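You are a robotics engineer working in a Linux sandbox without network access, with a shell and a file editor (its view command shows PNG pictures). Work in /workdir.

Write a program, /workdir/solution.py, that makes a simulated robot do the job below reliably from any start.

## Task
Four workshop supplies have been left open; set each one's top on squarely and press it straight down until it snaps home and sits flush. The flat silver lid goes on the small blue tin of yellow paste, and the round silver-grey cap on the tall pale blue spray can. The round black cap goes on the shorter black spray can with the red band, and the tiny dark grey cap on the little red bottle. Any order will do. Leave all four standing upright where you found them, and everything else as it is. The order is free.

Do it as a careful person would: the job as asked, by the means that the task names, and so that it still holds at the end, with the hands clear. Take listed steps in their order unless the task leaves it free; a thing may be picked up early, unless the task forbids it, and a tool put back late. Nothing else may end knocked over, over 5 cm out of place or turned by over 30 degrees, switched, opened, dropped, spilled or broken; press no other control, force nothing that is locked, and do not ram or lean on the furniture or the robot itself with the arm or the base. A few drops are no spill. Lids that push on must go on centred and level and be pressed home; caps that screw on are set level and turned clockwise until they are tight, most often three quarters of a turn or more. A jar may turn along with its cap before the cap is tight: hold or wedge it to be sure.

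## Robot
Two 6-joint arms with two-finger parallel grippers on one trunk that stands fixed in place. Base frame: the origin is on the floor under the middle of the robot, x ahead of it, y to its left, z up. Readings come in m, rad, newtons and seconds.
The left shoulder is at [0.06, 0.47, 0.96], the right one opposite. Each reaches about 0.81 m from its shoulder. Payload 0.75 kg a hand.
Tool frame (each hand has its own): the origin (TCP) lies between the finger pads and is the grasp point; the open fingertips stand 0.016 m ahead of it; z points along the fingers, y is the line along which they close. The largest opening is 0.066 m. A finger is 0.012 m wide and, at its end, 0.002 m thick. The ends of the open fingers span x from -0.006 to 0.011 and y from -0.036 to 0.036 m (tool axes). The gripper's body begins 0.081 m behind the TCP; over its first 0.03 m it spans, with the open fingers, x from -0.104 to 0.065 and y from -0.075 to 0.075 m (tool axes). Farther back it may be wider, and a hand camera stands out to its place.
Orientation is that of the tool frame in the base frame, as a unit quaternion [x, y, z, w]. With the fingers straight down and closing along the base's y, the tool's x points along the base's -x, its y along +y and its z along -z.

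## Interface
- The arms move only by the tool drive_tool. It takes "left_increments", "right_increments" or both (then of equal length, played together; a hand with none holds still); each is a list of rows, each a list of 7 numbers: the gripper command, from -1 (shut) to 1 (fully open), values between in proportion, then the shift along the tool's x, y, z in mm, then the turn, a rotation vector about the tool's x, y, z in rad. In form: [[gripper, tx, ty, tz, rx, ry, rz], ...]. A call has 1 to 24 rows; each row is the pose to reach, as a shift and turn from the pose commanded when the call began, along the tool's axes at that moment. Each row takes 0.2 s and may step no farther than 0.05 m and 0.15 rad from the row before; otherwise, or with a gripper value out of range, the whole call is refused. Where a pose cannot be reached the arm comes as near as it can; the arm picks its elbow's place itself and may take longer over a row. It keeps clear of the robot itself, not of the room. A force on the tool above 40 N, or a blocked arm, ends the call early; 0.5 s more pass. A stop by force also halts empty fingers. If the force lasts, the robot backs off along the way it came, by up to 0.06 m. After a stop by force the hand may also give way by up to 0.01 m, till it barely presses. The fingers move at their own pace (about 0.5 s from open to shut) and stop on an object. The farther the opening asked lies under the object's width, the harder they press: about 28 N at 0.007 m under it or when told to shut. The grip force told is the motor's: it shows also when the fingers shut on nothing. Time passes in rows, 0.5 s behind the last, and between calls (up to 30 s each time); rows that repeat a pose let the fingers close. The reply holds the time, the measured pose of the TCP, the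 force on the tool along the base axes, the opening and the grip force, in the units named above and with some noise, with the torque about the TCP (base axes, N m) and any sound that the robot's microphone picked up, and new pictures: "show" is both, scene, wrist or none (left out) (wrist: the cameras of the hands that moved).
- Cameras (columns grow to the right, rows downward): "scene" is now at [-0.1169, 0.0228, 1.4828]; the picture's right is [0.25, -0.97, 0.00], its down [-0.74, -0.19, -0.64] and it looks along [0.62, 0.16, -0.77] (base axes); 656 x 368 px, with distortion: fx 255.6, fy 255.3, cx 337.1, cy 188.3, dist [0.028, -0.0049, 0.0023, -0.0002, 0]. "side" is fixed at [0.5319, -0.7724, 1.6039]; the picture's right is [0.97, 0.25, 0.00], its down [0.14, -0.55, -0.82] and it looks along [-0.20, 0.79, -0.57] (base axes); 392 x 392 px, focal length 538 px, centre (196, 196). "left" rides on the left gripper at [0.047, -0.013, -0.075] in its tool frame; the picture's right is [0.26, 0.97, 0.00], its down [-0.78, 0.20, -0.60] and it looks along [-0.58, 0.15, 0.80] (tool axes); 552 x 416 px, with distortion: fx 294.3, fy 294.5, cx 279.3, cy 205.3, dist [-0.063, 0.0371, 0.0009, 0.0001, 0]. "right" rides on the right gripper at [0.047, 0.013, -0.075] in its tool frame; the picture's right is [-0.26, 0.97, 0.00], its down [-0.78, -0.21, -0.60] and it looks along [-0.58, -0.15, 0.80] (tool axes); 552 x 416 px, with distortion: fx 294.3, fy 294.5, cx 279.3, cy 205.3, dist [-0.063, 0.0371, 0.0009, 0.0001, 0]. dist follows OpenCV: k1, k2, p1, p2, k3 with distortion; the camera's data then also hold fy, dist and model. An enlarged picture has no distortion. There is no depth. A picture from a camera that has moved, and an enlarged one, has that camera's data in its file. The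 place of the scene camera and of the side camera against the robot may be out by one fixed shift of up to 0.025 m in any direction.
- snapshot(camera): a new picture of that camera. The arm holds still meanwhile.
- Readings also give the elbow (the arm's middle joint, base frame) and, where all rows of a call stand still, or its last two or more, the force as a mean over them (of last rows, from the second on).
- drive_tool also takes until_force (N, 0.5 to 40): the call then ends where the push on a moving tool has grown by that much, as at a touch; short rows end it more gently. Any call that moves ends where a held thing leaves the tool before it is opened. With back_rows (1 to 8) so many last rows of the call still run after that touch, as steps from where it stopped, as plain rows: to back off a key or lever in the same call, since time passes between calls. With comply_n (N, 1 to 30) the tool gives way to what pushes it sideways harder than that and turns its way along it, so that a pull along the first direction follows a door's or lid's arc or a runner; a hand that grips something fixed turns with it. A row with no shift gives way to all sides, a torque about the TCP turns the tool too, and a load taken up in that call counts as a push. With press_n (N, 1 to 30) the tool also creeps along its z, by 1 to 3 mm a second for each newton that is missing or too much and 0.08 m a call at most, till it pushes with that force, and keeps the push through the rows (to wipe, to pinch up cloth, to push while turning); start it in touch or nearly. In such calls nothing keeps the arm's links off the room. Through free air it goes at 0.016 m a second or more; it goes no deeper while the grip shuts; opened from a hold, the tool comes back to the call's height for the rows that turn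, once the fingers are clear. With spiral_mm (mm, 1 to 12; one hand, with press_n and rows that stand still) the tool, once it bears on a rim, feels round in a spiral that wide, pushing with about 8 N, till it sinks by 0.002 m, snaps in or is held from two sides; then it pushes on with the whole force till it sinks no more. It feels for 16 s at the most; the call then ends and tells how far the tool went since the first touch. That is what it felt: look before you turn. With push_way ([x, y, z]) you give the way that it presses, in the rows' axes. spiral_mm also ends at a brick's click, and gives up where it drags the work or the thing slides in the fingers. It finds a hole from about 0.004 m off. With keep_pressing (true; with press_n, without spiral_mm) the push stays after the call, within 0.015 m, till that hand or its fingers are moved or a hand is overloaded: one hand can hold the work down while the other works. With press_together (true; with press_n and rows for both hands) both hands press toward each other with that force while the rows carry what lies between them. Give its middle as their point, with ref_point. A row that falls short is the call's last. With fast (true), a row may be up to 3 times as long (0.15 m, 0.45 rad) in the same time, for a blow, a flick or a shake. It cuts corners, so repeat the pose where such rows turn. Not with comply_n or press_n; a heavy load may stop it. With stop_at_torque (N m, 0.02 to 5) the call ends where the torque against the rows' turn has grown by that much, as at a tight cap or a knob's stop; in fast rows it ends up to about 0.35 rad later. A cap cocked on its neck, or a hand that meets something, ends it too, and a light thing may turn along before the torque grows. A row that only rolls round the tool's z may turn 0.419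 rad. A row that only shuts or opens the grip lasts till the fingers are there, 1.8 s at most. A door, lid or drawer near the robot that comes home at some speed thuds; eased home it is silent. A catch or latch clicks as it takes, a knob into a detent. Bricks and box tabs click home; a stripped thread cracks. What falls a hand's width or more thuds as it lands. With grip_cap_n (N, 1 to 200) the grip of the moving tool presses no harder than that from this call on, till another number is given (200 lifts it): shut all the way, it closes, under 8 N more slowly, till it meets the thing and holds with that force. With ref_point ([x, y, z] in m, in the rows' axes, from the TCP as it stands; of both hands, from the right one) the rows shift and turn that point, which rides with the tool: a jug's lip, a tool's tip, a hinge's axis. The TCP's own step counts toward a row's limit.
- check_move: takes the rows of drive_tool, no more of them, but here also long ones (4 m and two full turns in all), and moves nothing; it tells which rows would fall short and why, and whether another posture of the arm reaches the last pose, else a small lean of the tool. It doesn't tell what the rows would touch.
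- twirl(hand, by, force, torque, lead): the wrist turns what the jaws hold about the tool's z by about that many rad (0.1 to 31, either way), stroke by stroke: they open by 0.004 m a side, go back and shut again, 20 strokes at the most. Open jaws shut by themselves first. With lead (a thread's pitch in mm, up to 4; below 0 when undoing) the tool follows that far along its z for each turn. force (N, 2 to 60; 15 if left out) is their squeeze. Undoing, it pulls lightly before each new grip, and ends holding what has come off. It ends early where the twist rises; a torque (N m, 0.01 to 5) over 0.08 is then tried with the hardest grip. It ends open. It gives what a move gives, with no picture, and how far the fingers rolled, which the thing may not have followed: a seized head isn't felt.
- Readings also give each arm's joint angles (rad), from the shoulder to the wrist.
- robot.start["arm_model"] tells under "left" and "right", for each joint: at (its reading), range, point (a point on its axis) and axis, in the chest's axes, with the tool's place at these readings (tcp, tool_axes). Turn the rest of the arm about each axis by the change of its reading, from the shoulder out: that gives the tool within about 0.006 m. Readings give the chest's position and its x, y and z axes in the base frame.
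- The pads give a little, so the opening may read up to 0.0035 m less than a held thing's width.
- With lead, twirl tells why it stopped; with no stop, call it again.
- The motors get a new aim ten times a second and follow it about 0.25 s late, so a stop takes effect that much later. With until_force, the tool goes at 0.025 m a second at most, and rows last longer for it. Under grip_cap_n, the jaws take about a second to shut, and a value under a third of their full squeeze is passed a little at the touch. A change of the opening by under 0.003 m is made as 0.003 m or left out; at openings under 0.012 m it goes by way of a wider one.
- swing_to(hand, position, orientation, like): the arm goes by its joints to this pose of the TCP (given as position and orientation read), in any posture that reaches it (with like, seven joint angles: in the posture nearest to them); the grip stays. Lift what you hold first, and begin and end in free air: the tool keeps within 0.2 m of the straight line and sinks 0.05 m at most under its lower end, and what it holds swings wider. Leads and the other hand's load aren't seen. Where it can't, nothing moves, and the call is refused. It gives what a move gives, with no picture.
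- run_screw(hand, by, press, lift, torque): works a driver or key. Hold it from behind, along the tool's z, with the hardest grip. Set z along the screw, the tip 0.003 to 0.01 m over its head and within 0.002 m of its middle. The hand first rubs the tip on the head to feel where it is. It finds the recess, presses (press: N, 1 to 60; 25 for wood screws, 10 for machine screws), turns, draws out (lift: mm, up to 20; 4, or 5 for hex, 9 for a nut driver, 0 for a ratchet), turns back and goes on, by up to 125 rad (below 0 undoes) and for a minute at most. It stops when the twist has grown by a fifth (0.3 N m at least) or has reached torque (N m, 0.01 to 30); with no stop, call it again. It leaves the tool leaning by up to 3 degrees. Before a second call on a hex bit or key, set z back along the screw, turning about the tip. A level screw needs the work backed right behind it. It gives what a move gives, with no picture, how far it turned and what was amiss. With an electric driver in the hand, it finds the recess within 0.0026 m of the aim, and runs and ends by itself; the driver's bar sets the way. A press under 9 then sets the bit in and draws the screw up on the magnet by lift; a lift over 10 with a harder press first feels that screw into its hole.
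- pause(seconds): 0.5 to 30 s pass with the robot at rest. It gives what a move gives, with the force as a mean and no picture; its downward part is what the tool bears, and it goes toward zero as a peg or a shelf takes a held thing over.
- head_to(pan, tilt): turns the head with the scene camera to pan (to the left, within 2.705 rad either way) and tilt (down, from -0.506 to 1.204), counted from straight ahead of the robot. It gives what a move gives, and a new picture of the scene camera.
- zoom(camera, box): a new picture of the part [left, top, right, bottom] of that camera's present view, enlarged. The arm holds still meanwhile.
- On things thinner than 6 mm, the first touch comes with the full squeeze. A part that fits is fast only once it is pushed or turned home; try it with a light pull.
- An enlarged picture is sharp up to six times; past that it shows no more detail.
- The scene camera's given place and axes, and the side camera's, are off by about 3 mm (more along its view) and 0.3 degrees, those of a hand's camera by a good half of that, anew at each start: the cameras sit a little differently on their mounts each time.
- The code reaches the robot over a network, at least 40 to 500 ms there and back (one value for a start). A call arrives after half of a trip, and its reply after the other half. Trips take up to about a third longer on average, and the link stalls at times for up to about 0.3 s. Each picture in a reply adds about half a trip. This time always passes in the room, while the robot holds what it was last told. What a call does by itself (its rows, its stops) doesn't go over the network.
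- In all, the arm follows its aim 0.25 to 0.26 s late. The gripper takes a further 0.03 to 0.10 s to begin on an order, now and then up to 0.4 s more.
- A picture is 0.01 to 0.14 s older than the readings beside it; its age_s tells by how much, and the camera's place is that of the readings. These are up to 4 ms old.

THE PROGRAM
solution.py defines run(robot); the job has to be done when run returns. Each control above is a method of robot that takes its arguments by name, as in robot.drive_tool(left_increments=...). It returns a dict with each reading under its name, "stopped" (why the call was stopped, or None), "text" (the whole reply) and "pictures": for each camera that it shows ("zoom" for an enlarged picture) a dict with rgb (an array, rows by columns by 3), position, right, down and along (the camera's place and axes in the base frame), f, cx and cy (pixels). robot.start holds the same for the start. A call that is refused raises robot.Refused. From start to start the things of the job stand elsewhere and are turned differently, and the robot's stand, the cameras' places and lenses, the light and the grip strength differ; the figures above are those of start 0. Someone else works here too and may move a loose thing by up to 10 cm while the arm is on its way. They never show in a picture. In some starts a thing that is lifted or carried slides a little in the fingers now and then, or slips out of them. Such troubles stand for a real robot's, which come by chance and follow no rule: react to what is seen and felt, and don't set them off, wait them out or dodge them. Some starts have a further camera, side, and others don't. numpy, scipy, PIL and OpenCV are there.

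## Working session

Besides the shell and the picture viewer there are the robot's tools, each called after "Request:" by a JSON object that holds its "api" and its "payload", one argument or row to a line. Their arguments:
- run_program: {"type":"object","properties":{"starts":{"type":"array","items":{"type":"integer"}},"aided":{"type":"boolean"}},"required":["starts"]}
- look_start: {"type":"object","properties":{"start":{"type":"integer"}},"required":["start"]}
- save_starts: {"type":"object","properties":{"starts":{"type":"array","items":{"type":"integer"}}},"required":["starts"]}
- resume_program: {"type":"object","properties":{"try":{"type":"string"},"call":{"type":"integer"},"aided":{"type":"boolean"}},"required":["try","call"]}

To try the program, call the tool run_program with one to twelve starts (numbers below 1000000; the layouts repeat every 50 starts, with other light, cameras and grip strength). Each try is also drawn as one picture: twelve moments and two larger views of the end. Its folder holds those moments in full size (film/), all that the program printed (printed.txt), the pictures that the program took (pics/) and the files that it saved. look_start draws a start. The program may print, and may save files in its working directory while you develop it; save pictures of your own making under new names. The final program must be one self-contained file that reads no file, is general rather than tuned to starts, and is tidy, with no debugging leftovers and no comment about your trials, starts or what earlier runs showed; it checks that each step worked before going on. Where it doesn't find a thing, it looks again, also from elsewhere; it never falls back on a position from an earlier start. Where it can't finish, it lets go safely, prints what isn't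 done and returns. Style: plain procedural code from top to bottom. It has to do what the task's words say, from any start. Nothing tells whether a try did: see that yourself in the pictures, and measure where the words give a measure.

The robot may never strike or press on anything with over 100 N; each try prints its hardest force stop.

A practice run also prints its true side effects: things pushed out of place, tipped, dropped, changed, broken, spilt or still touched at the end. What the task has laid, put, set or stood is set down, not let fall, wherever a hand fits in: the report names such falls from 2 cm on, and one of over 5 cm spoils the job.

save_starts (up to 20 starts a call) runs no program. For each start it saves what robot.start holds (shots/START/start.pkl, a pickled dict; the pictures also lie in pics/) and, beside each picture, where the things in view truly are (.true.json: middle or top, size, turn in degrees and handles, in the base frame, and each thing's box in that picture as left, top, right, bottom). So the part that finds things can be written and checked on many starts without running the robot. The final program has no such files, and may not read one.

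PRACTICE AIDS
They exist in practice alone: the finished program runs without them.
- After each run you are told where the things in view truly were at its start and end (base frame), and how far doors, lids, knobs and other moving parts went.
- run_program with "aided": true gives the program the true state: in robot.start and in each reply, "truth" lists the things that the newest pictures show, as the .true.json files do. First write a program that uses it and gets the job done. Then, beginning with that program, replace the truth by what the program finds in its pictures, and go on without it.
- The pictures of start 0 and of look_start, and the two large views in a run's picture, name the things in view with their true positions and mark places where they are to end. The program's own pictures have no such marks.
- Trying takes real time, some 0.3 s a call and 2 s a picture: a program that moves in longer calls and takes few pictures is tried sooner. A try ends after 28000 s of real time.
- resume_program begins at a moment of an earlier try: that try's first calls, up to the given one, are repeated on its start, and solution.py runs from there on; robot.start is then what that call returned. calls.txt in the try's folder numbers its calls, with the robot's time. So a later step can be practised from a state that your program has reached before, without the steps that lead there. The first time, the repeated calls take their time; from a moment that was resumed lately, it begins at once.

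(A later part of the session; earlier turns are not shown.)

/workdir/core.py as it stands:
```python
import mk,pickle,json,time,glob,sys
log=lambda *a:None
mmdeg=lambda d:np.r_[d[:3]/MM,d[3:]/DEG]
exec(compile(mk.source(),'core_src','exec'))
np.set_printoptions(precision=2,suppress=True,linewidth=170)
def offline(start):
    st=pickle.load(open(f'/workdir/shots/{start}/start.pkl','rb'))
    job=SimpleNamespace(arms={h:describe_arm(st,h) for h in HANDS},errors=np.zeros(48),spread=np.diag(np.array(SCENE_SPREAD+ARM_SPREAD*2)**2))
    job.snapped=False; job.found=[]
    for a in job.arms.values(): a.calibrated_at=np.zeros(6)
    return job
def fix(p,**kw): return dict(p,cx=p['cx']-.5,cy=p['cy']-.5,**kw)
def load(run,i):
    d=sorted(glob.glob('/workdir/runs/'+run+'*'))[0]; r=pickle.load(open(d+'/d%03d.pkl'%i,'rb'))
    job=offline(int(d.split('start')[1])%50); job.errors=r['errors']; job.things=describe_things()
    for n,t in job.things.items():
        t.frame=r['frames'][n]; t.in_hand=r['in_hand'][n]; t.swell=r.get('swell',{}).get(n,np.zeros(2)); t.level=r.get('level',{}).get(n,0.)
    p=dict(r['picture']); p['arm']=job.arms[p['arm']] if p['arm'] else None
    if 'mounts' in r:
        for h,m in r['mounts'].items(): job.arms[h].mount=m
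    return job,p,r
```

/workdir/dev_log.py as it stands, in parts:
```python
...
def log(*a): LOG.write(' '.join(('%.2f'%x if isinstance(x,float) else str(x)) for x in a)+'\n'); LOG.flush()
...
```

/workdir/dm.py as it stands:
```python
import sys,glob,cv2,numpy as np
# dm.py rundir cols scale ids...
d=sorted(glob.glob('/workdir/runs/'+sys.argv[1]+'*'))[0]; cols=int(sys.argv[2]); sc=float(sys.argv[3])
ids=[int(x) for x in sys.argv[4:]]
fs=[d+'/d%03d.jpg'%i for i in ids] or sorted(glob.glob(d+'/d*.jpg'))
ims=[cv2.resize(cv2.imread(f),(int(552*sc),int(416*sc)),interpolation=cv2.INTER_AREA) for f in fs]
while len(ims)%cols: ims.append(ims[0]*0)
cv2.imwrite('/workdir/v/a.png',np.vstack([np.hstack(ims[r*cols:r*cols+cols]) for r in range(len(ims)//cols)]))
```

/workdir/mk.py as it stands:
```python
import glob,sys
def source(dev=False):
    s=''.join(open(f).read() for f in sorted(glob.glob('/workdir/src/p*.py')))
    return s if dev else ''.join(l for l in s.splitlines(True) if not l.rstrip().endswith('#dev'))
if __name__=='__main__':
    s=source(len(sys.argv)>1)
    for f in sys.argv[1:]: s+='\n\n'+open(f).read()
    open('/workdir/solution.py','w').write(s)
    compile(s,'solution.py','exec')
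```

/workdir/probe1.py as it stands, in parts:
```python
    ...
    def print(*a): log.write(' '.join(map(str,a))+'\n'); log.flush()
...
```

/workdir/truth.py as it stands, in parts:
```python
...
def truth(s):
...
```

```bash
cd /workdir && python t18.py; cat truth.py
```

```text
 0 | r  0 p 36 h  90 c 0.4 r18 0.0 | l p 15 h -30 c 0.0 l15 0.0 | l p 30 h -40 c 0.0 l30 0.0 | l p 51 h  30 c 0.3 l54 0.4 1.1
 1 | r  0 p 15 h  90 c 0.0 r15 0.0 | l p 15 h -25 c 0.0 l15 0.0 | l p 45 h  35 c 0.2 l48 0.2 | l p 45 h  25 c 0.2 l51 0.3 1.0
 2 | r  0 p 30 h  90 c 0.3 r15 0.0 | l p 15 h -10 c 2.6 l15 1.5 | l p 30 h -25 c 0.0 l30 0.0 | l p 39 h  50 c 0.1 l42 0.1 1.6
 3 | r  0 p 24 h -90 c 0.1 r24 0.0 | l p 18 h  25 c 0.0 l15 0.0 | l p 42 h -40 c 0.1 l45 0.2 | r p 48 h -45 c 0.2 r51 0.3 0.9
 4 | r  0 p 15 h -90 c 0.0 r15 0.0 | l p 15 h -35 c 0.0 l15 0.0 | l p 51 h-125 c 0.3 l54 0.4 | r p 57 h -25 c 0.5 r60 0.6 0.9
 5 | r-24 p 54 h  90 c 9.3 r18 0.0 | l p 15 h -20 c 0.0 l15 0.0 | l p 30 h -35 c 0.0 l33 0.0 | r p 42 h  50 c 0.1 r48 0.2 1.8
 6 | r  0 p 15 h  90 c 0.0 r15 0.0 | l p 18 h-110 c 0.1 l15 0.0 | l p 30 h  60 c 0.0 l30 0.0 | l p 48 h  30 c 0.2 l51 0.3 1.5
 7 | r  0 p 27 h  90 c 0.4 r21 0.0 | l p 30 h -45 c 0.1 l30 0.2 | r p 60 h -20 c 3.4 r69 1.4 | r p 45 h -50 c 0.2 r48 0.2 1.0
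 8 | r  0 p 15 h  90 c 0.0 r15 0.0 | l p 15 h -20 c 0.0 l15 0.0 | l p 36 h-165 c 0.0 l39 0.1 | l p 54 h  40 c 0.4 l60 0.6 1.0
 9 | r  0 p 24 h -90 c 6.2 r39 0.4 | l p 18 h -40 c 0.0 l15 0.0 | l p 33 h -45 c 0.0 l39 0.0 | r p 30 h  50 c 0.0 r30 0.0 1.3
10 | l  0 p 18 h -90 c 0.1 l15 0.0 | l p 15 h -60 c 0.0 l15 0.0 | l p 30 h 100 c 0.0 l30 0.0 | l p 42 h  15 c 0.2 l48 0.2 1.4
11 | r  0 p 45 h  90 c 1.4 r21 0.0 | l p 15 h -40 c 0.0 l15 0.0 | l p 39 h-135 c 0.1 l45 0.1 | l p 57 h-115 c 1.1 l63 0.8 1.0
12 | r  0 p 15 h -90 c 0.0 r15 0.0 | l p 15 h -45 c 0.0 l15 0.0 | l p 39 h-130 c 0.1 l42 0.1 | r p 42 h -40 c 0.2 r48 0.2 0.9
13 | r  0 p 15 h -90 c 0.0 r15 0.0 | l p 15 h -35 c 0.0 l15 0.0 | l p 45 h-125 c 0.2 l48 0.2 | r p 57 h -25 c 0.6 r63 0.7 1.0
14 | r  0 p 24 h  90 c 0.1 r21 0.0 | l p 15 h -35 c 0.0 l15 0.0 | l p 51 h-125 c 0.3 l54 0.4 | r p 57 h -20 c 0.5 r60 0.6 0.9
15 | r  0 p  9 h -90 c 0.0 r15 0.0 | l p 30 h  50 c 0.2 l18 0.0 | l p 30 h  60 c 0.0 l30 0.0 | l p 57 h  30 c 0.8 l63 0.8 1.6
16 | r  0 p 15 h  90 c 0.0 r15 0.0 | l p 15 h  15 c 0.0 l15 0.0 | l p 30 h 100 c 0.0 l30 0.0 | l p 51 h  40 c 0.3 l54 0.4 1.4
17 | r  0 p 42 h  90 c 2.3 r24 0.0 | l p 15 h -35 c 0.0 l15 0.0 | l p 45 h  30 c 0.2 l48 0.2 | r p 60 h 115 c 1.4 r66 1.0 0.9
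18 | r  0 p 24 h  90 c 0.7 r18 0.0 | l p 33 h-170 c 0.3 l36 0.3 | l p 39 h-130 c 0.1 l42 0.1 | l p 57 h  35 c 0.7 l63 0.7 0.9
19 | r  0 p 15 h -90 c 0.0 r15 0.0 | l p 18 h -40 c 0.0 l15 0.0 | l p 42 h  35 c 0.2 l48 0.2 | r p 54 h -30 c 0.4 r57 0.5 0.9
20 | r-12 p 45 h  90 c 3.2 r42 0.5 | l p 15 h 120 c 0.0 l15 0.0 | l p 54 h-115 c 0.5 l57 0.6 | r p 69 h 100 c 3.0 r72 1.3 1.0
21 | r  0 p 24 h  90 c 0.1 r18 0.0 | l p 15 h -25 c 0.0 l15 0.0 | l p 30 h -40 c 0.0 l30 0.0 | l p 33 h -50 c 0.0 l39 0.1 1.0
22 | r 24 p 51 h  90 c 8.0 r18 0.0 | l p 15 h -35 c 0.0 l15 0.0 | l p 39 h  40 c 0.1 l45 0.1 | r p 60 h -20 c 1.6 r66 1.0 0.9
23 | r  0 p 15 h -90 c 0.0 r15 0.0 | l p 15 h -50 c 0.0 l15 0.0 | r p 48 h -30 c 2.3 r51 1.0 | r p 30 h  40 c 0.0 r36 0.0 1.2
24 | r  0 p 15 h  90 c 0.0 r15 0.0 | l p 39 h-120 c 0.4 l39 0.4 | l p 48 h  30 c 0.3 l51 0.3 | r p 69 h  -5 c 2.8 r72 1.3 0.8
25 | r  0 p 15 h  90 c 0.0 r15 0.0 | l p 15 h -30 c 0.0 l15 0.0 | l p 36 h-130 c 0.1 l42 0.1 | l p 63 h-115 c 2.6 l69 1.2 0.9
26 | r  0 p 18 h -90 c 0.0 r18 0.0 | l p 15 h -40 c 0.0 l15 0.0 | l p 30 h -50 c 0.0 l36 0.0 | r p 48 h -25 c 0.2 r51 0.3 0.9
27 | r  0 p 18 h -90 c 0.0 r15 0.0 | l p 15 h -35 c 0.0 l15 0.0 | l p 36 h -45 c 0.0 l39 0.1 | l p 57 h   0 c 0.6 l60 0.6 0.7
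28 | r  0 p 33 h -90 c 1.6 r15 0.0 | l p 27 h -90 c 0.3 l15 0.0 | l p 36 h  10 c 0.1 l39 0.1 | r p 57 h -40 c 0.7 r63 0.7 1.3
29 | r  0 p 18 h  90 c 0.1 r15 0.0 | l p 24 h -80 c 0.1 l15 0.0 | l p 36 h -35 c 0.1 l39 0.1 | r p 42 h 135 c 0.1 r48 0.2 1.1
import json,numpy as np
NAMES={'flux tin':'tin','zinc spray can':'blue can','glue activator can':'black can','threadlock bottle':'bottle','zinc spray can cap':'silver cap','glue activator can cap':'black cap','flux tin lid':'lid','threadlock cap':'tiny cap'}
def truth(s):
    th={}
    for c in ['scene','side','left','right']:
        try: j=json.load(open(f'/workdir/shots/{s%50}/pics/000_{c}.true.json'))
        except: continue
        for t in j['things']:
            if t['name'] in NAMES: th[NAMES[t['name']]]=np.r_[t['centre'][:2],t['yaw']]
    row={'lid':0,'silver cap':.12,'black cap':.24,'tiny cap':.35}
    if s%50==3: th['lid']=np.array([.45,-.259,-90])
    k=[n for n in row if n in th][0]
    for n in row: th.setdefault(n,th[k]+[0,row[n]-row[k],0])
    return th
```

```bash
cd /workdir && python - <<'E'
from truth import truth
import numpy as np
np.set_printoptions(precision=3,suppress=True,linewidth=200)
for s in range(30):
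    t=truth(s); print('%2d'%s,' '.join('%s(%.2f %5.2f%s)'%(n[:5],*t[n][:2],' %4.0f'%t[n][2] if n in('tin','lid') else '') for n in ('tin','lid','blue can','black can','bottle','silver cap','tiny cap') if n in t))
E
cat runs/017_start4/log.txt | sed -n 1,45p | cut -c1-330
```

```text
 0 tin(0.57 -0.15  -27) lid(0.40 -0.07  -90) blue (0.55  0.05) black(0.50  0.18) bottl(0.45  0.41) silve(0.40  0.05) tiny (0.40  0.28)
 1 tin(0.51 -0.17   22) lid(0.47 -0.06  -90) blue (0.54  0.07) black(0.63  0.18) bottl(0.54  0.25) silve(0.47  0.06) tiny (0.47  0.29)
 2 tin(0.44 -0.04   19) lid(0.45  0.04  -90) blue (0.57  0.19) black(0.59  0.37) bottl(0.59  0.30) silve(0.45  0.16) tiny (0.45  0.39)
 3 tin(0.63 -0.24 -175) lid(0.45 -0.26  -90) blue (0.57 -0.10) black(0.53  0.05) bottl(0.42  0.20) silve(0.45 -0.14) tiny (0.45  0.09)
 4 tin(0.57 -0.21   13) lid(0.45 -0.16  -90) blue (0.60 -0.08) black(0.54  0.01) bottl(0.47  0.27) silve(0.45 -0.04) tiny (0.45  0.19)
 5 tin(0.48 -0.12  -48) lid(0.40 -0.01  -90) blue (0.47 -0.01) black(0.51  0.13) bottl(0.50  0.29) silve(0.40  0.12) tiny (0.40  0.34)
 6 tin(0.46 -0.16  -50) lid(0.40 -0.08  -90) blue (0.52  0.05) black(0.53  0.26) bottl(0.38  0.23) silve(0.40  0.04) tiny (0.40  0.27)
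 7 tin(0.56 -0.26  114) lid(0.45 -0.27  -90) blue (0.60 -0.17) black(0.63 -0.06) bottl(0.52  0.03) silve(0.45 -0.15) tiny (0.45  0.08)
 8 tin(0.47 -0.12  118) lid(0.40  0.01  -90) blue (0.56  0.04) black(0.55  0.13) bottl(0.41  0.43) silve(0.40  0.13) tiny (0.40  0.36)
 9 tin(0.58 -0.10   58) lid(0.40 -0.19  -90) blue (0.51 -0.22) black(0.48  0.06) bottl(0.44  0.13) silve(0.40 -0.07) tiny (0.40  0.16)
10 tin(0.48  0.08  172) lid(0.40 -0.02  -90) blue (0.58  0.15) black(0.50  0.29) bottl(0.40  0.27) silve(0.40  0.10) tiny (0.40  0.33)
11 tin(0.55 -0.11  161) lid(0.40 -0.18  -90) blue (0.57  0.01) black(0.56  0.11) bottl(0.52  0.32) silve(0.40 -0.06) tiny (0.40  0.17)
12 tin(0.42 -0.33   -2) lid(0.40 -0.20  -90) blue (0.56 -0.12) black(0.56  0.11) bottl(0.46  0.20) silve(0.40 -0.08) tiny (0.40  0.15)
13 tin(0.45 -0.27   82) lid(0.45 -0.16  -90) blue (0.56 -0.01) black(0.61  0.14) bottl(0.54  0.25) silve(0.45 -0.04) tiny (0.45  0.19)
14 tin(0.63 -0.25   -1) lid(0.45 -0.14  -90) blue (0.59 -0.06) black(0.65  0.16) bottl(0.47  0.36) silve(0.45 -0.02) tiny (0.45  0.21)
15 tin(0.37 -0.15   82) lid(0.40 -0.08  -90) blue (0.56  0.01) black(0.47  0.26) bottl(0.61  0.32) silve(0.40  0.04) tiny (0.40  0.27)
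16 tin(0.43 -0.13  -26) lid(0.40 -0.03  -90) blue (0.59  0.10) black(0.48  0.27) bottl(0.41  0.46) silve(0.40  0.09) tiny (0.40  0.32)
17 tin(0.64 -0.26   86) lid(0.47 -0.16  -90) blue (0.58 -0.00) black(0.58  0.10) bottl(0.58  0.24) silve(0.47 -0.04) tiny (0.47  0.19)
18 tin(0.53 -0.09  177) lid(0.45 -0.04  -90) blue (0.58  0.02) black(0.59  0.17) bottl(0.63  0.23) silve(0.45  0.08) tiny (0.45  0.31)
19 tin(0.56 -0.21   48) lid(0.40 -0.17  -90) blue (0.53 -0.01) black(0.56  0.08) bottl(0.49  0.11) silve(0.40 -0.06) tiny (0.40  0.17)
20 tin(0.69 -0.19 -121) lid(0.50 -0.11  -90) blue (0.62 -0.02) black(0.66  0.15) bottl(0.47  0.31) silve(0.50  0.01) tiny (0.50  0.24)
21 tin(0.55 -0.12 -110) lid(0.40 -0.03  -90) blue (0.49  0.11) black(0.56  0.24) bottl(0.40  0.42) silve(0.40  0.09) tiny (0.40  0.32)
22 tin(0.59 -0.21  -72) lid(0.45 -0.14  -90) blue (0.60 -0.03) black(0.58  0.13) bottl(0.50  0.35) silve(0.45 -0.02) tiny (0.45  0.21)
23 tin(0.45 -0.37   -2) lid(0.40 -0.28  -90) blue (0.51 -0.17) black(0.59 -0.11) bottl(0.36  0.18) silve(0.40 -0.16) tiny (0.40  0.07)
24 tin(0.51 -0.22   15) lid(0.51 -0.11  -90) blue (0.61 -0.00) black(0.59  0.09) bottl(0.71  0.32) silve(0.51  0.01) tiny (0.51  0.24)
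25 tin(0.56 -0.17    1) lid(0.45 -0.11  -90) blue (0.65  0.07) black(0.61  0.22) bottl(0.54  0.40) silve(0.45  0.01) tiny (0.45  0.24)
26 tin(0.58 -0.17   46) lid(0.40 -0.15  -90) blue (0.52 -0.03) black(0.56  0.18) bottl(0.54  0.28) silve(0.40 -0.04) tiny (0.40  0.20)
27 tin(0.60 -0.24   -6) lid(0.46 -0.16  -90) blue (0.60  0.07) black(0.60  0.21) bottl(0.59  0.30) silve(0.46 -0.04) tiny (0.46  0.19)
28 tin(0.51 -0.26  132) lid(0.45 -0.22  -90) blue (0.67 -0.17) black(0.53  0.10) bottl(0.45  0.09) silve(0.45 -0.10) tiny (0.45  0.13)
29 tin(0.49 -0.26 -115) lid(0.40 -0.28  -90) blue (0.53 -0.08) black(0.47  0.04) bottl(0.45  0.17) silve(0.40 -0.16) tiny (0.40  0.07)
  seat [-0.   0.  -0.3] 0.91 True
  seat [-0.  -0.2  0.1] 0.94 True
  seat [ 0.  -0.1  0. ] 0.94 True
  seat [ 0.  -0.1 -0.1] 0.92 True
  seat [ 0.2 -0.2 -0.3] 0.87 True
  seat [-0.   0.2 -0.1] 0.78 True
  seat [-0.2  0.2  0. ] 0.92 True
  seat [-0.1  0.1 -0.1] 0.84 True
  seat [-0.1  0.1 -0.2] 0.84 True
  seat [-0.   0.1 -0. ] 0.85 True
FOUND 1 blue ca/None:0.66 black c/None:0.55 tin/None:0.97 bottle/None:0.64 silver /None:0.81 black c/None:0.86 lid/None:0.96 tiny ca/None:0.86
== lid set right pitch 15 off 0 head 270 cost 0.0 t 72
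 route 0.46
 look 2 1 0.75 [-0.2 -0.4 -0.6  0.1  0.  -0.2] [ 452.8 -158.7  899.2] lid:[ 450 -161  902] t0 y-90.0
 look 3 1 0.77 [-0.1  0.   0.1 -0.  -0.   0. ] [ 452.7 -158.6  899.3] lid:[ 450 -161  902] t0 y-90.0
 look 4 1 0.77 [-0.1 -0.2  0.1 -0.   0.  -0. ] [ 452.5 -158.7  899.5] lid:[ 450 -161  902] t0 y-90.0
 off [-0.2 -0.4 -0.1 -0.3  0.2 -0. ] F [4.1 4.4 1.8]
 held 5 1 0.94 0.94 slip [-0.5  0.5 -0.5 -0.2  0.   0.2] base REL [-122.1   50.2   -0.    -0.3   -0.    76.5] sw [0.1 0. ] gap 40.8 lid:[ 449 -161  903] t0 y-90.0 tin:[ 571 -213  908] t0 y13.0
 held 6 1 0.94 0.94 slip [ 0.   0.  -0.   0.1  0.  -0. ] base REL [-121.7   51.3   25.2   -0.8   -0.6   76.7] sw [ 0. -0.] gap 40.8 lid:[ 449 -160  929] t1 y-90.0 tin:[ 571 -213  908] t0 y13.0
 route 0.19
 held 7 1 0.91 0.91 slip [ 0.7 -0.2 -1.7  0.2  0.8 -0.1] base 0.98 [-0.1 -0.3 -0.   0.  -0.  -0.1] REL [-0.5  0.3 50.9  1.3  0.8  0.4] sw [0.2 0. ] gap 40.8 lid:[ 571 -213  953] t1 y14.0 tin:[ 571 -213  908] t0 y13.0
 held 8 1 0.91 0.91 slip [ 0.1  0.  -0.2  0.   0.1  0. ] base 0.98 [-0.1  0.1  0.  -0.   0.   0. ] REL [ 0.4 -0.4 44.6  0.5  0.2 -0.4] sw [0. 0.] gap 40.8 lid:[ 572 -214  946] t0 y13.0 tin:[ 571 -213  908] t0 y13.0
   EVENT 159.00 None stopped in row 4 (right hand): the held thing left the tool; the commanded pose is now the measured one [0.066, 0.0]
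TROUBLE the right arm was stopped: stopped in row 4 (right hand): the held thing left the tool; the commanded pose is now the measured one 159.00 [0.066, 0.0]
FOUND 9 lid^/10:0.89 blue ca/10:0.69 black c/10:0.57 bottle/10:0.66 silver /10:0.82 black c/10:0.85 tiny ca/10:0.86
== lid push right pitch 15 off 0 head 25 cost 0.0 t 178
 look 10 1 0.75 [ 0.2  0.5 -0.4 -0.  -0.  -0.4] [ 575.3 -208.9  918.2] lid:[ 571 -213  921] t0 y13.0
   step [ 0.2  0.2 25.5 -0.9  0.1 11.6] F [19.3 10.3  3.2] lead [  1.1 -25.6  19.8  -6.3 -16.1   4.5] gap 0.0
   step [-0.5 -0.2 22.3 -0.7  0.2 11.6] F [21.3 10.4  3.6] lead [  1.7 -26.8  16.6  -7.5 -15.3   5.1] gap 0.0
   step [-0.4 -0.1 22.5 -0.8  0.1 11.6] F [ 7.   3.5 -0.8] lead [  1.3 -25.3  19.7  -6.8 -21.6   4.6] gap 0.0
   step [ 0.9 -0.6 19.5 -1.3  0.3 11.6] F [21.   9.9  2.5] lead [  0.7 -24.2  12.   -0.4 -11.3   2.7] gap 0.0
   step [-0.8  2.1 18.3 -1.  -0.5 11.4] F [12.5  8.6 -1.4] lead [  0.4 -22.3   9.2  -5.6  -7.8   1.1] gap 0.0
   step [ 0.6 -0.8 18.1 -1.4  0.2 11.6] F [18.2 10.2  4.5] lead [  0.6 -21.6  11.9  -6.9 -10.9   2.3] gap 0.0
   step [ 1.2 -0.5 18.1 -0.6  0.5 11.4] F [-19.2 -10.    2.4] lead [ 1.2 25.9  2.1  0.6 -1.5  1.4] gap 0.0
   step [ 1.3 -0.4 18.1 -0.5  0.5 11.4] F [-3.6 -2.1  7.8] lead [ 1.3 25.9  6.5  4.2 -1.8  1.7] gap 0.0
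   step [ 1.1 -0.3 18.  -0.1  0.2 11.4] F [ 2.2  0.2 10.8] lead [ 4.8 24.9 12.6 -2.1 -4.4  5. ] gap 0.0
   step [ 0.9 -0.2 18.  -0.1  0.1 11.3] F [-7.5 -5.3  6.7] lead [ 4.4 27.9 11.4  2.1  0.1  2.6] gap 0.0
   step [ 0.6 -0.2 17.8  0.1  0.1 11.1] F [10.6  3.6 14.9] lead [ 4.3 29.3 12.7  4.9  1.1  0.6] gap 0.0
   step [ 0.3 -0.2 17.9  0.4  0.2 11.3] F [-9.9 -7.2  8.2] lead [ 5.5 27.3 22.1  2.9 -7.4  3.4] gap 0.0
   step [ 0.3 -0.2 17.8  0.4  0.2 11.3] F [-1.8 -2.7 11.5] lead [ 5.5 29.9 21.8  2.9 -7.1  3.4] gap 0.0
   step [ 0.4 -0.1 17.7  0.3  0.2 11.3] F [ 6.5  1.7 15.8] lead [ 5.2 34.  18.6  3.6 -3.4  2.9] gap 0.0
   EVENT 216.20 snap None [0.066, 0.0]
   step [ 0.5 -0.4 16.8  0.4  0.3 11.3] F [ 6.7  1.6 17.4] lead [ 5.3 33.9 20.7  5.  -5.3  2.7] gap 0.0
 pushed 11 True lid:[ 571 -212  920] t0 y13.0 tin:[ 571 -212  908] t0 y13.0
FOUND 12 lid^/10:0.90 blue ca/10:0.68 black c/10:0.57 bottle/10:0.66 silver /10:0.82 black c/10:0.86 tiny ca/10:0.86
```

```bash
cd /workdir && ls runs/017_start9 | grep -v '^d[0-9]' ; sed -n 12,40p runs/017_start9/log.txt | cut -c1-330; grep -n -A12 "lid move" runs/017_start9/log.txt | cut -c1-330
```

```text
calls.txt
film
film.png
log.txt
moves.txt
pics
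printed.txt
solution.py
== lid set right pitch 24 off 0 head 270 cost 5.2 t 68
 route 0.50
 look 2 1 0.97 [ 0.2 -0.5 -0.6  0.  -0.   0.2] [ 398.9 -194.6  899.3] lid:[ 400 -191  902] t0 y-90.0
 look 3 1 0.95 [ 0.1  0.3  0.3  0.  -0.  -0. ] [ 399.  -194.3  899.6] lid:[ 400 -191  902] t0 y-90.0
 look 4 1 0.95 [ 0.   0.3  0.2 -0.1 -0.  -0. ] [ 399.  -194.   899.8] lid:[ 400 -191  902] t0 y-90.0
 off [ 0.2  0.3 -0.4 -0.1  0.   0.3] F [-0.3 -0.4  4.1]
 held 5 1 0.95 0.95 slip [-0.6  0.6  0.5 -0.3 -0.3 -0.1] base REL [-176.1  -92.2   -0.3   -0.2    0.4   32. ] sw [-0.1 -0. ] gap 40.8 lid:[ 401 -191  903] t0 y-90.0 tin:[578 -98 908] t0 y58.0
 held 6 1 0.95 0.95 slip [-0.   0.   0.1  0.1  0.   0. ] base REL [-177.6  -93.3   20.3    0.     0.4   31.7] sw [-0. -0.] gap 40.8 lid:[ 400 -192  923] t0 y-90.0 tin:[578 -98 908] t0 y58.0
 route 1.19
 held 7 1 0.79 0.82 slip [ 0.3 -0.2 -1.2 -0.2  1.1 -0. ] base 0.99 [-0.1 -0.1  0.  -0.   0.  -0. ] REL [-3.3  0.6 50.5  1.   1.   0.5] sw [0.1 0. ] gap 40.8 lid:[575 -97 953] t0 y58.0 tin:[578 -98 908] t0 y58.0
   EVENT 137.10 None stopped in row 3 (right hand): the force on the tool passed its limit at 40 N (the readings are from after the stop); the commanded pose is now the measured one [0.0659, 0.0408]
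TROUBLE the right arm was stopped: stopped in row 3 (right hand): the force on the tool passed its limit at 40 N (the readings are from after the stop); the commanded pose is now the measured one 137.10 [0.0659, 0.0408]
FOUND 8 blue ca/10:0.64 black c/10:0.58 tin/10:0.87 bottle/10:0.75 silver /10:0.79 black c/10:0.76 tiny ca/10:0.85
 held 9 1 0.81 0.81 slip [-0.1  0.1 -0.2 -0.1  0.4 -0.1] base REL [-305.2 -371.3  281.7   24.9    1.8  -55.2] sw [0. 0.] gap 40.8 lid:[ 276 -471 1184] t25 y3.0 tin:[578 -98 908] t0 y58.0
FOUND 10 lid^/10:0.00! blue ca/10:0.64 black c/10:0.58 tin/10:0.98 bottle/10:0.75 silver /10:0.80 black c/10:0.76 lid/10:0.95 tiny ca/10:0.85
== lid set right pitch 24 off 0 head 45 cost 4.9 t 193
 route 0.63
 look 11 1 0.87 [ 0.5  0.2 -0.6  0.1 -0.1  0. ] [502.4 -39.9 899.6] lid:[503 -36 902] t0 y45.0
 look 12 1 0.81 [-0.5  0.1  0.7 -0.2  0.1 -0.5] [501.8 -39.8 900.2] lid:[503 -36 902] t0 y45.0
 look 13 1 0.80 [-0.2 -0.1 -0.1 -0.   0.  -0. ] [501.6 -39.9 900.1] lid:[503 -36 902] t0 y45.0
 off [ 0.3 -0.6 -0.9 -0.7 -0.  -0.2] F [-18.4 -18.9  -3.8]
 held 14 1 0.88 0.88 slip [-0.2  0.5 -0.8 -0.2  0.5 -0. ] base REL [-75.2  62.2   0.8   0.5   0.2 -13.2] sw [0.1 0. ] gap 40.8 lid:[503 -35 903] t1 y45.0 tin:[578 -98 908] t0 y58.0
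 held 15 1 0.86 0.86 slip [ 0.  -0.  -0.1 -0.  -0.  -0. ] base REL [-77.9  62.4  22.5   1.    0.1 -13.1] sw [ 0. -0.] gap 40.8 lid:[501 -35 924] t0 y45.0 tin:[578 -98 908] t0 y58.0
   EVENT 248.50 thud stopped in row 9 (right hand): the held thing left the tool; the commanded pose is now the measured one [0.0659, 0.0]
TROUBLE the right arm was stopped: stopped in row 9 (right hand): the held thing left the tool; the commanded pose is now the measured one 248.50 [0.0659, 0.0]
FOUND 16 lid^/10:0.00! blue ca/10:0.63 black c/10:0.58 tin/10:0.98 bottle/10:0.76 silver /10:0.80 black c/10:0.76 lid/10:0.00! lid/None:0.94 tiny ca/10:0.84
== tiny cap set left pitch 18 off 0 head 320 cost 0.0 t 266
 route 0.44
 look 17 1 0.88 [-0.1  0.   0.2 -0.  -0.   0. ] [400.4 156.1 900.2] tiny cap:[400 159 907] t0 y-90.0
124:== lid move right pitch 6 off 0 head 232 cost 2.4 t 636
125-   EVENT 646.10 None stopped in row 24 (right hand): the force on the tool passed its limit at 40 N (the readings are from after the stop); the commanded pose is now the measured one [0.0602, 0.0567]
126-TROUBLE the right arm was stopped: stopped in row 24 (right hand): the force on the tool passed its limit at 40 N (the readings are from after the stop); the commanded pose is now the measured one 646.10 [0.0602, 0.0567]
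127-FOUND 53 lid^/10:0.00! tiny ca^/10:0.84 black c^/10:0.65 silver ^/10:0.00! silver ^/110:0.15! blue ca/10:0.00! blue ca/None:0.17! tin/10:0.98 silver /10:0.00! silver /None:0.32! lid/10:0.83
128-== lid set right pitch 30 off 0 head 52 cost 0.2 t 664
129- route 0.51
130- look 54 1 0.77 [ 0.   0.1  0.  -0.1 -0.  -0.5] [ 493.3 -127.4  900.4] lid:[ 495 -123  902] t0 y53.0
131- look 55 1 0.75 [ 0.1 -0.1  0.   0.  -0.  -0.1] [ 493.4 -127.5  900.4] lid:[ 495 -123  902] t0 y53.0
132- look 56 1 0.73 [-0.2  0.3 -0.1  0.1  0.   0.1] [ 493.1 -127.3  900.4] lid:[ 495 -123  902] t0 y53.0
133- off [-0.1 -0.8  0.   0.4  0.9  0. ] F [4.5 3.6 5.5]
134- held 57 1 0.82 0.82 slip [-0.   0.4 -0.1 -0.8  0.4 -0. ] base REL [-85.2 -25.4   0.5   0.7  -0.3  -6.2] sw [ 0. -0.] gap 40.8 lid:[ 496 -123  903] t0 y52.0 tin:[580 -98 908] t0 y59.0
135- held 58 1 0.79 0.79 slip [-0.1 -0.2  0.4  0.  -0.2  0. ] base REL [-86.4 -27.1  18.8   0.7   0.2  -6.1] sw [-0.1 -0. ] gap 40.8 lid:[ 495 -124  921] t1 y53.0 tin:[580 -98 908] t0 y59.0
136-   EVENT 708.30 None stopped in row 4 (right hand): the held thing left the tool; the commanded pose is now the measured one [0.0602, 0.0]
```

```bash
cd /workdir && python - <<'E'
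import re,glob,numpy as np
for d in sorted(glob.glob('runs/01[67]_*')):
    out=[]
    for l in open(d+'/log.txt'):
        if l.startswith('=='): out.append('\n    '+l.split()[1][:5]+' p'+l.split('pitch ')[1].split()[0]+':')
        m=re.match(r' held (\d+) .*?slip \[(.*?)\]',l)
        if m:
            v=np.array(m.group(2).split(),float)
            if np.abs(v[:3]).max()>1.0 or np.abs(v[3:]).max()>2: out.append(' #%s %s'%(m.group(1),v))
    s=''.join(out); print(d[5:],''.join('\n'+x for x in s.split('\n') if '#' in x))
E
```

```text
016_start1 
    lid p12: #5 [-0.2  0.  -1.8  0.3  0.9  0.1]
    silve p45: #41 [ 1.2 -0.  -0.9  0.  -0.3 -0.2]
016_start2 
    silve p39: #41 [ 1.1 -0.1 -3.   0.1 -0.5 -0.1]
016_start5 
    tiny p15: #5 [-0.8  0.1 -1.1  0.   0.3  0. ]
    silve p42: #29 [ 0.6 -0.1 -1.5 -0.1 -0.4  0.1] #31 [ 0.5  0.   2.8 -0.1 -2.1 -0.1]
016_start6 
    lid p9: #5 [-0.4 -0.7 -0.8  0.7 -5.6  0.3]
    black p30: #29 [ 0.8 -0.3 -2.1  0.6 -0.  -0.6]
    silve p48: #41 [ 1.4 -0.3 -2.3  0.2 -0.2 -0.1]
017_start10 
    lid p18: #7 [-1.2 -0.9 -0.4 -0.8  2.8 -0.4]
    silve p42: #41 [ 1.  -0.6 -1.5  0.  -0.3  0. ] #43 [ 5.   0.   8.  -0.2 -0.5  0.3]
017_start11 
    lid p45: #5 [-0.9  0.1  1.8  0.   0.  -0.1]
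    black p39: #29 [ 1.1 -0.1 -0.9 -0.  -0.6 -0. ]
    silve p60: #43 [ 1.1  0.2 -0.1 -0.2  0.3  0.7]
017_start17 
    tiny p15: #19 [ 0.6 -0.   1.7 -0.   0.4  0.1]
    black p45: #29 [ 1.4 -0.  -1.6 -0.1  0.1  0. ] #31 [ 2.   0.1  1.4 -0.2 -1.2  0.2]
    silve p60: #41 [ 0.6 -0.2 -1.1  0.2  0.3 -0.3]
017_start20 
    lid p45: #8 [ 0.8 -0.1  0.   0.1  2.3  0.2]
    tiny p15: #17 [-1.3  0.3 -0.7 -0.7 -0.7  0.2]
    silve p69: #41 [ 0.9 -0.4 -2.7  0.3  0.1 -0. ] #43 [ 6.5  0.4  3.  -0.2 -1.2  0.4] #44 [ 3.3 -0.1  0.4  0.1 -0.8 -0.3] #47 [ 0.6  0.2 -1.1 -0.   0.4  0. ]
017_start22 
    silve p60: #57 [ 0.3  0.1 -1.7 -0.1  0.  -0.1]
017_start24 
    lid p15: #5 [ 0.3  0.2 -2.7  0.4  0.9  0.1]
    silve p63: #41 [-0.   0.2 -1.6 -0.1  0.2 -0.1]
017_start3 
    lid p24: #7 [-0.  -0.2 -1.4 -0.1  1.7 -0. ]
    tiny p18: #17 [-0.7  0.3 -1.4  0.7 -0.  -0.3]
    black p42: #29 [ 1.1  0.3 -0.5 -0.2 -0.3  0.1]
017_start4 
    lid p15: #7 [ 0.7 -0.2 -1.7  0.2  0.8 -0.1]
    tiny p15: #18 [ 0.6  0.   1.6 -0.2  0.1  0.1]
    silve p57: #40 [ 0.1  0.3 -1.6 -0.  -0.  -0.1]
017_start55 
    black p30: #44 [ 1.2  0.  -0.6 -0.1 -0.4  0.1]
    silve p42: #56 [ 0.9 -0.2 -2.7 -0.  -0.3  0.2]
017_start7 
    lid p27: #5 [-0.5  0.3 -1.   0.5 -2.4  0.4]
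    black p57: #29 [-0.4  0.1 -1.4 -0.  -0.1 -0.1]
    silve p42: #41 [-0.1 -0.1 -1.3 -0.  -0.5  0. ]
017_start8 
    lid p15: #5 [ 0.7  0.3 -2.4  0.3  0.4  0.3] #7 [-0.5 -1.   1.8 -0.2 -1.6 -0.1]
    silve p54: #41 [ 1.   0.2 -1.9 -0.1 -0.2  0.1]
017_start9 
    lid p24: #7 [ 0.3 -0.2 -1.2 -0.2  1.1 -0. ]
    tiny p18: #20 [-1.1 -0.2 -0.5  0.8 -0.1 -0.2]
    silve p30: #44 [ 1.1  0.4 -0.7  0.  -0.6  0. ]
```

```bash
cd /workdir && python dm.py 017_start4 3 1 4 5 6 7 8 10
```

```text
(no output)
```

View /workdir/v/a.png

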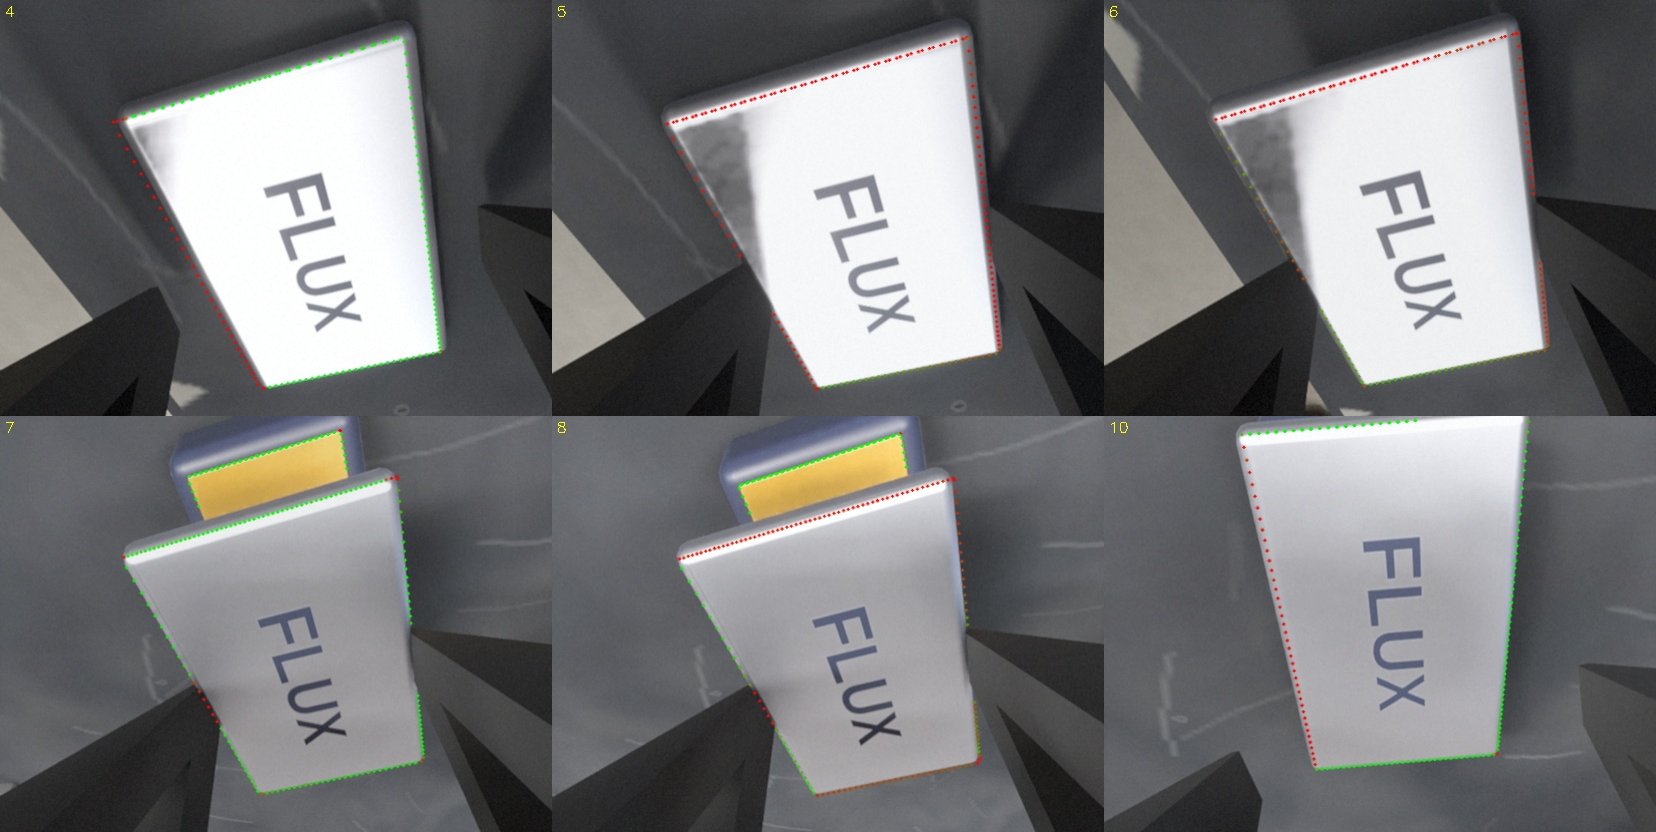

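```bash
cd /workdir && cat t24.py; python - <<'E'
from core import *
job=offline(0)
for a in job.arms.values(): print(a.name,a.limits.T,a.lengths,a.bend,a.shoulder)
import json
j=json.load(open('shots/0/pics/000_scene.true.json'))
for t in j['things']: print(t)
E
ls runs/017_start22/film | head -20
```

```text
from core import *
from truth import truth
for s in (5,9,22):
    job=offline(s); job.things=describe_things(); tr=truth(s); print(s)
    for n,th in job.things.items(): th.frame=standing(*tr[n][:2],tr[n][2]*DEG)
    top=job.things['lid']; P=range(-40,66,5); print(' '*15,''.join('%4d'%p for p in P))
    for arm in job.arms.values():
      for what,th,hs,op in (('pick',top,(0,.01),.056),('set',top.base,(top.seat,.042),.056)):
        for way in yaw_of(th.frame)+np.array([0,np.pi]):
         for off in (-24,0,24):
          o='';best=-99
          for pitch in P:
            grip=shifted(grip_frame(top,pitch*DEG),(off*MM,0,0)); q=joints_for(job,arm,[standing(*th.frame[:2,3],way,h)@grip for h in hs])
            a=awkwardness(arm,q).max(); room=clearance(job,arm,q,op,(th,top),None if th is top else (top,inv(grip))).min()
            o+='%4s'%('%.0f'%(room/MM) if np.isfinite(a) else '-' if (q[:,2]-arm.bend).min()<.15 else 'w' if q[:,4].min()<.2 else 'L')
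            if np.isfinite(a): best=max(best,room/MM)
          if best>1: print(arm.name[0],what.ljust(4),'%4.0f %3d'%(way/DEG,off),o)
left [[-3.05 -1.82  0.03 -3.05 -1.83 -3.05]
 [ 3.05  1.22  3.11  3.05  2.2   3.05]] (np.float64(0.30588594279567666), np.float64(0.300002749987396), np.float64(0.19971026513426915)) 0.19592566545003928 [0.06 0.47 0.96]
right [[-3.05 -1.82  0.03 -3.05 -1.83 -3.05]
 [ 3.05  1.22  3.11  3.05  2.2   3.05]] (np.float64(0.305894916597187), np.float64(0.30000603327266595), np.float64(0.19970312967001794)) 0.19593224537828058 [ 0.06 -0.47  0.96]
{'name': 'flux tin', 'centre': [0.57, -0.15, 0.908], 'size': [0.064, 0.04, 0.017], 'yaw': -27.0, 'tilt': 0, 'foot_top_z': [0.9, 0.917], 'box': [435, 144, 456, 162]}
{'name': 'zinc spray can', 'centre': [0.545, 0.05, 0.988], 'size': [0.064, 0.064, 0.177], 'yaw': -21.0, 'tilt': 0, 'foot_top_z': [0.9, 1.077], 'box': [373, 99, 401, 156]}
{'name': 'glue activator can', 'centre': [0.497, 0.185, 0.972], 'size': [0.05, 0.05, 0.144], 'yaw': -1.0, 'tilt': 0, 'foot_top_z': [0.9, 1.044], 'box': [331, 112, 348, 157]}
{'name': 'threadlock bottle', 'centre': [0.449, 0.407, 0.925], 'size': [0.022, 0.016, 0.05], 'yaw': -53.0, 'tilt': 0, 'foot_top_z': [0.9, 0.95], 'box': [266, 138, 275, 152]}
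{'name': 'glue activator can button', 'centre': [0.497, 0.185, 1.053], 'handles': [[0.497, 0.185, 1.059]], 'moves': 'slides', 'axis': [0.0, 0.0, -1.0], 'now': -0.0, 'shut_open': [0.0, 0.003], 'box': [338, 109, 344, 115]}
{'name': 'threadlock cap', 'centre': [0.4, 0.278, 0.907], 'size': [0.016, 0.016, 0.014], 'yaw': -90.0, 'tilt': 0, 'foot_top_z': [0.9, 0.914], 'box': [301, 163, 306, 169]}
{'name': 'glue activator can cap', 'centre': [0.4, 0.168, 0.919], 'size': [0.046, 0.046, 0.038], 'yaw': -90.0, 'tilt': 0, 'foot_top_z': [0.9, 0.938], 'box': [330, 160, 345, 179]}
{'name': 'zinc spray can button', 'centre': [0.545, 0.05, 1.086], 'handles': [[0.545, 0.05, 1.092]], 'moves': 'slides', 'axis': [0.0, 0.0, -1.0], 'now': -0.0, 'shut_open': [0.0, 0.003], 'box': [389, 96, 394, 103]}
{'name': 'zinc spray can cap', 'centre': [0.4, 0.048, 0.919], 'size': [0.05, 0.05, 0.038], 'yaw': -90.0, 'tilt': 0, 'foot_top_z': [0.9, 0.938], 'box': [368, 167, 386, 188]}
{'name': 'aluminium block', 'centre': [0.66, -0.49, 0.915], 'size': [0.12, 0.09, 0.03], 'yaw': -90.0, 'tilt': 0, 'foot_top_z': [0.9, 0.93], 'box': [531, 135, 588, 167]}
00_0s.png
01_38s.png
02_109s.png
03_153s.png
04_205s.png
05_306s.png
06_406s.png
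07_583s.png
08_669s.png
09_784s.png
10_939s.png
11_1005s.png
```

View /workdir/runs/017_start22/film.png

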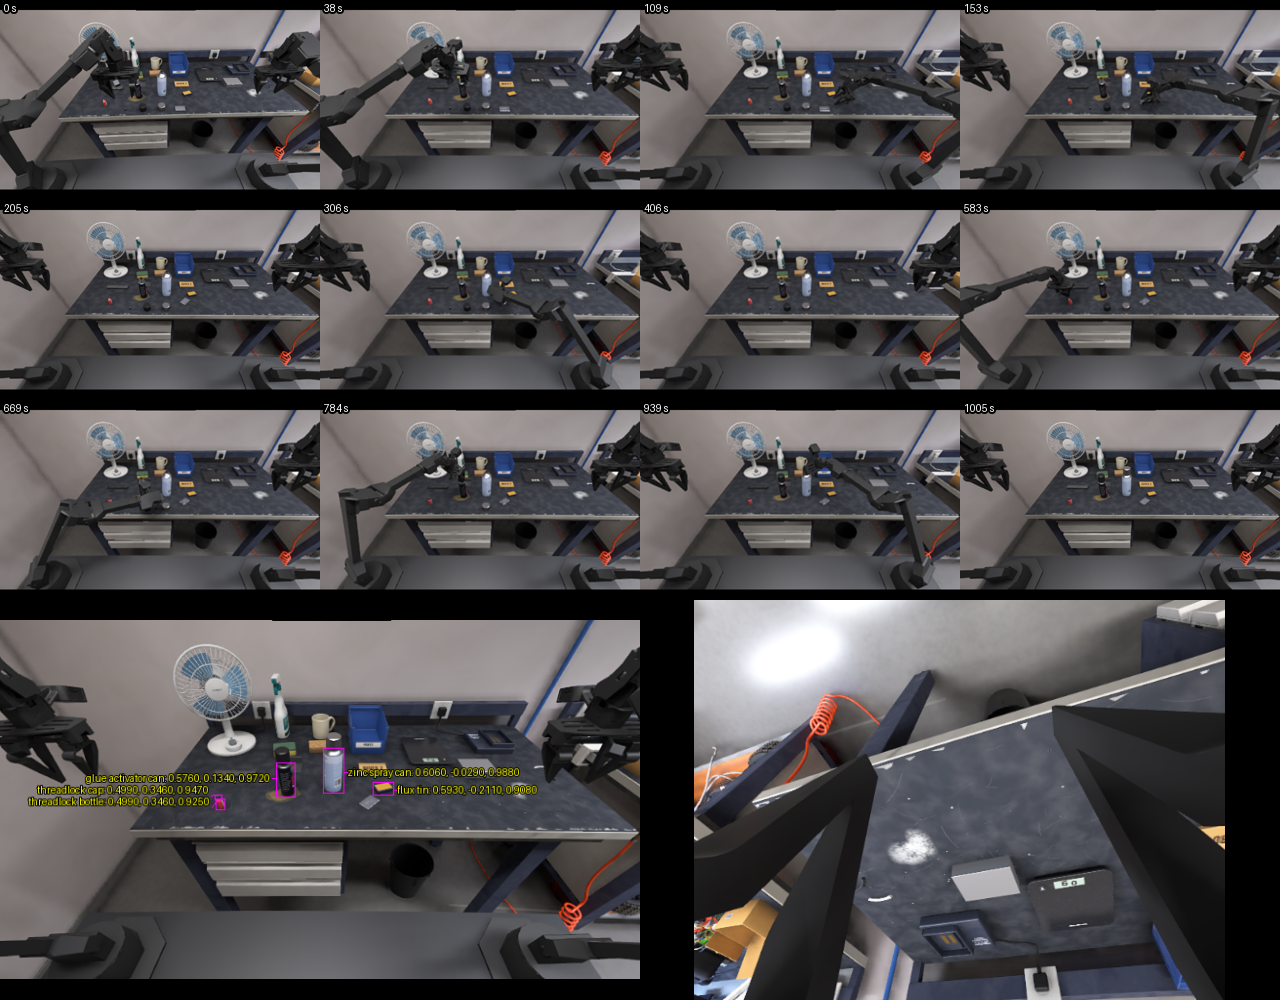

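```bash
cd /workdir && python t24.py
```

```text
5
                 -40 -35 -30 -25 -20 -15 -10  -5   0   5  10  15  20  25  30  35  40  45  50  55  60  65
l pick  -90 -24    -   -   -   -   -   -   -   -   0   0   0   0   0   4   8  10   1   0   0   0   0  -9
l pick   90  24    7  13  12  10   5   0   0   0   0   0   -   -   -   -   -   -   -   -   -   -   -   -
r pick  -90  24    1   0   0   0   0   0   0   0   0   0   -   -   -   -   -   -   -   -   -   -   -   -
r pick   90 -24    -   -   -   -   -   -   -   0   0   0   0   0   0   0   0   0   0   0   2   3   1  -9
r set   -48 -24   29  29  29  24  17  11   6   3   2   0   0   0   0   0   0   0   0   0   0   0   0   0
r set   -48   0   30  34  34  34  34  29  22  15  10   5   3   2   0   0  -2  -4  -1   0   0   0   0   0
r set   -48  24   30  34  34  34  34  34  34  34  27  20  13   8   5   3   2  -3  -5  -4  -2   0   0   0
r set   132 -24   -5  -4  -0   0   0   5   5   6   5   5   7  11  19  29  41  53  56  47  38  28  18   9
r set   132   0    0  -3  -3  -0   0   0   0   5   6   5   5   5   7  14  24  34  45  47  38  28  18   9
r set   132  24    0   0   0   0   0   0   0   0   0   3   5   5   5   7  14  22  29  29  29  28  18   9
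9
                 -40 -35 -30 -25 -20 -15 -10  -5   0   5  10  15  20  25  30  35  40  45  50  55  60  65
r pick  -90 -24    1   1   1   1   1   1   1   2   5   9  15  21  28  26  18  10   1   0   L   L   L   L
r pick  -90   0    4   2   1   1   1   1   1   1   2   1   2   5  10  15  18  10   1   0   0   0   L   L
r pick  -90  24   13  13   9   5   2   1   1   1   1   1   1   1   1   3   6  10  11   4   0   0   0   L
r pick   90 -24    0   0   2   8   4   2   1   1   1   1   1   1   1   1   3   7  11  17  20  10   1  -9
r pick   90   0    0   2   9  17  18  13   8   4   2   1   1   1   1   1   1   1   1   3   6  10   1  -9
r pick   90  24    7  13  20  28  36  31  25  18  13   7   3   1   1   1   1   1   1   1   1   1   1  -9
r set    58   0    -   -   -   -   -   -   -   -   -   -   -   -   -   3  -6 -19 -32 -32 -32 -32 -32 -32
22
                 -40 -35 -30 -25 -20 -15 -10  -5   0   5  10  15  20  25  30  35  40  45  50  55  60  65
r pick  -90 -24   13  27  40  53  66  69  68  65  60  54  48  41  34  26   -   -   -   -   -   -   -   -
r pick  -90   0   13  27  40  53  66  68  71  73  68  60  51  43  35  26  18   -   -   -   -   -   -   -
r pick  -90  24   13  27  40  53  63  64  65  66  67  69  64  55  46  36  27  19  11   -   -   -   -   -
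r pick   90 -24    0   0   2  15  28  41  52  64  69  68  67  66  64  63  56  48  39  29  20  10   1  -9
r pick   90   0    -   -   9  17  29  41  52  64  74  76  74  71  69  64  56  48  39  29  20  10   1  -9
r pick   90  24    -   -   -   -  36  41  46  50  55  59  63  66  68  64  56  48  39  29  20  10   1  -9
r set   108  24    -   -   -   -   -   -   -   -   -   -   -   -   -   -   -   -   -   -  22  12   3  -7
```

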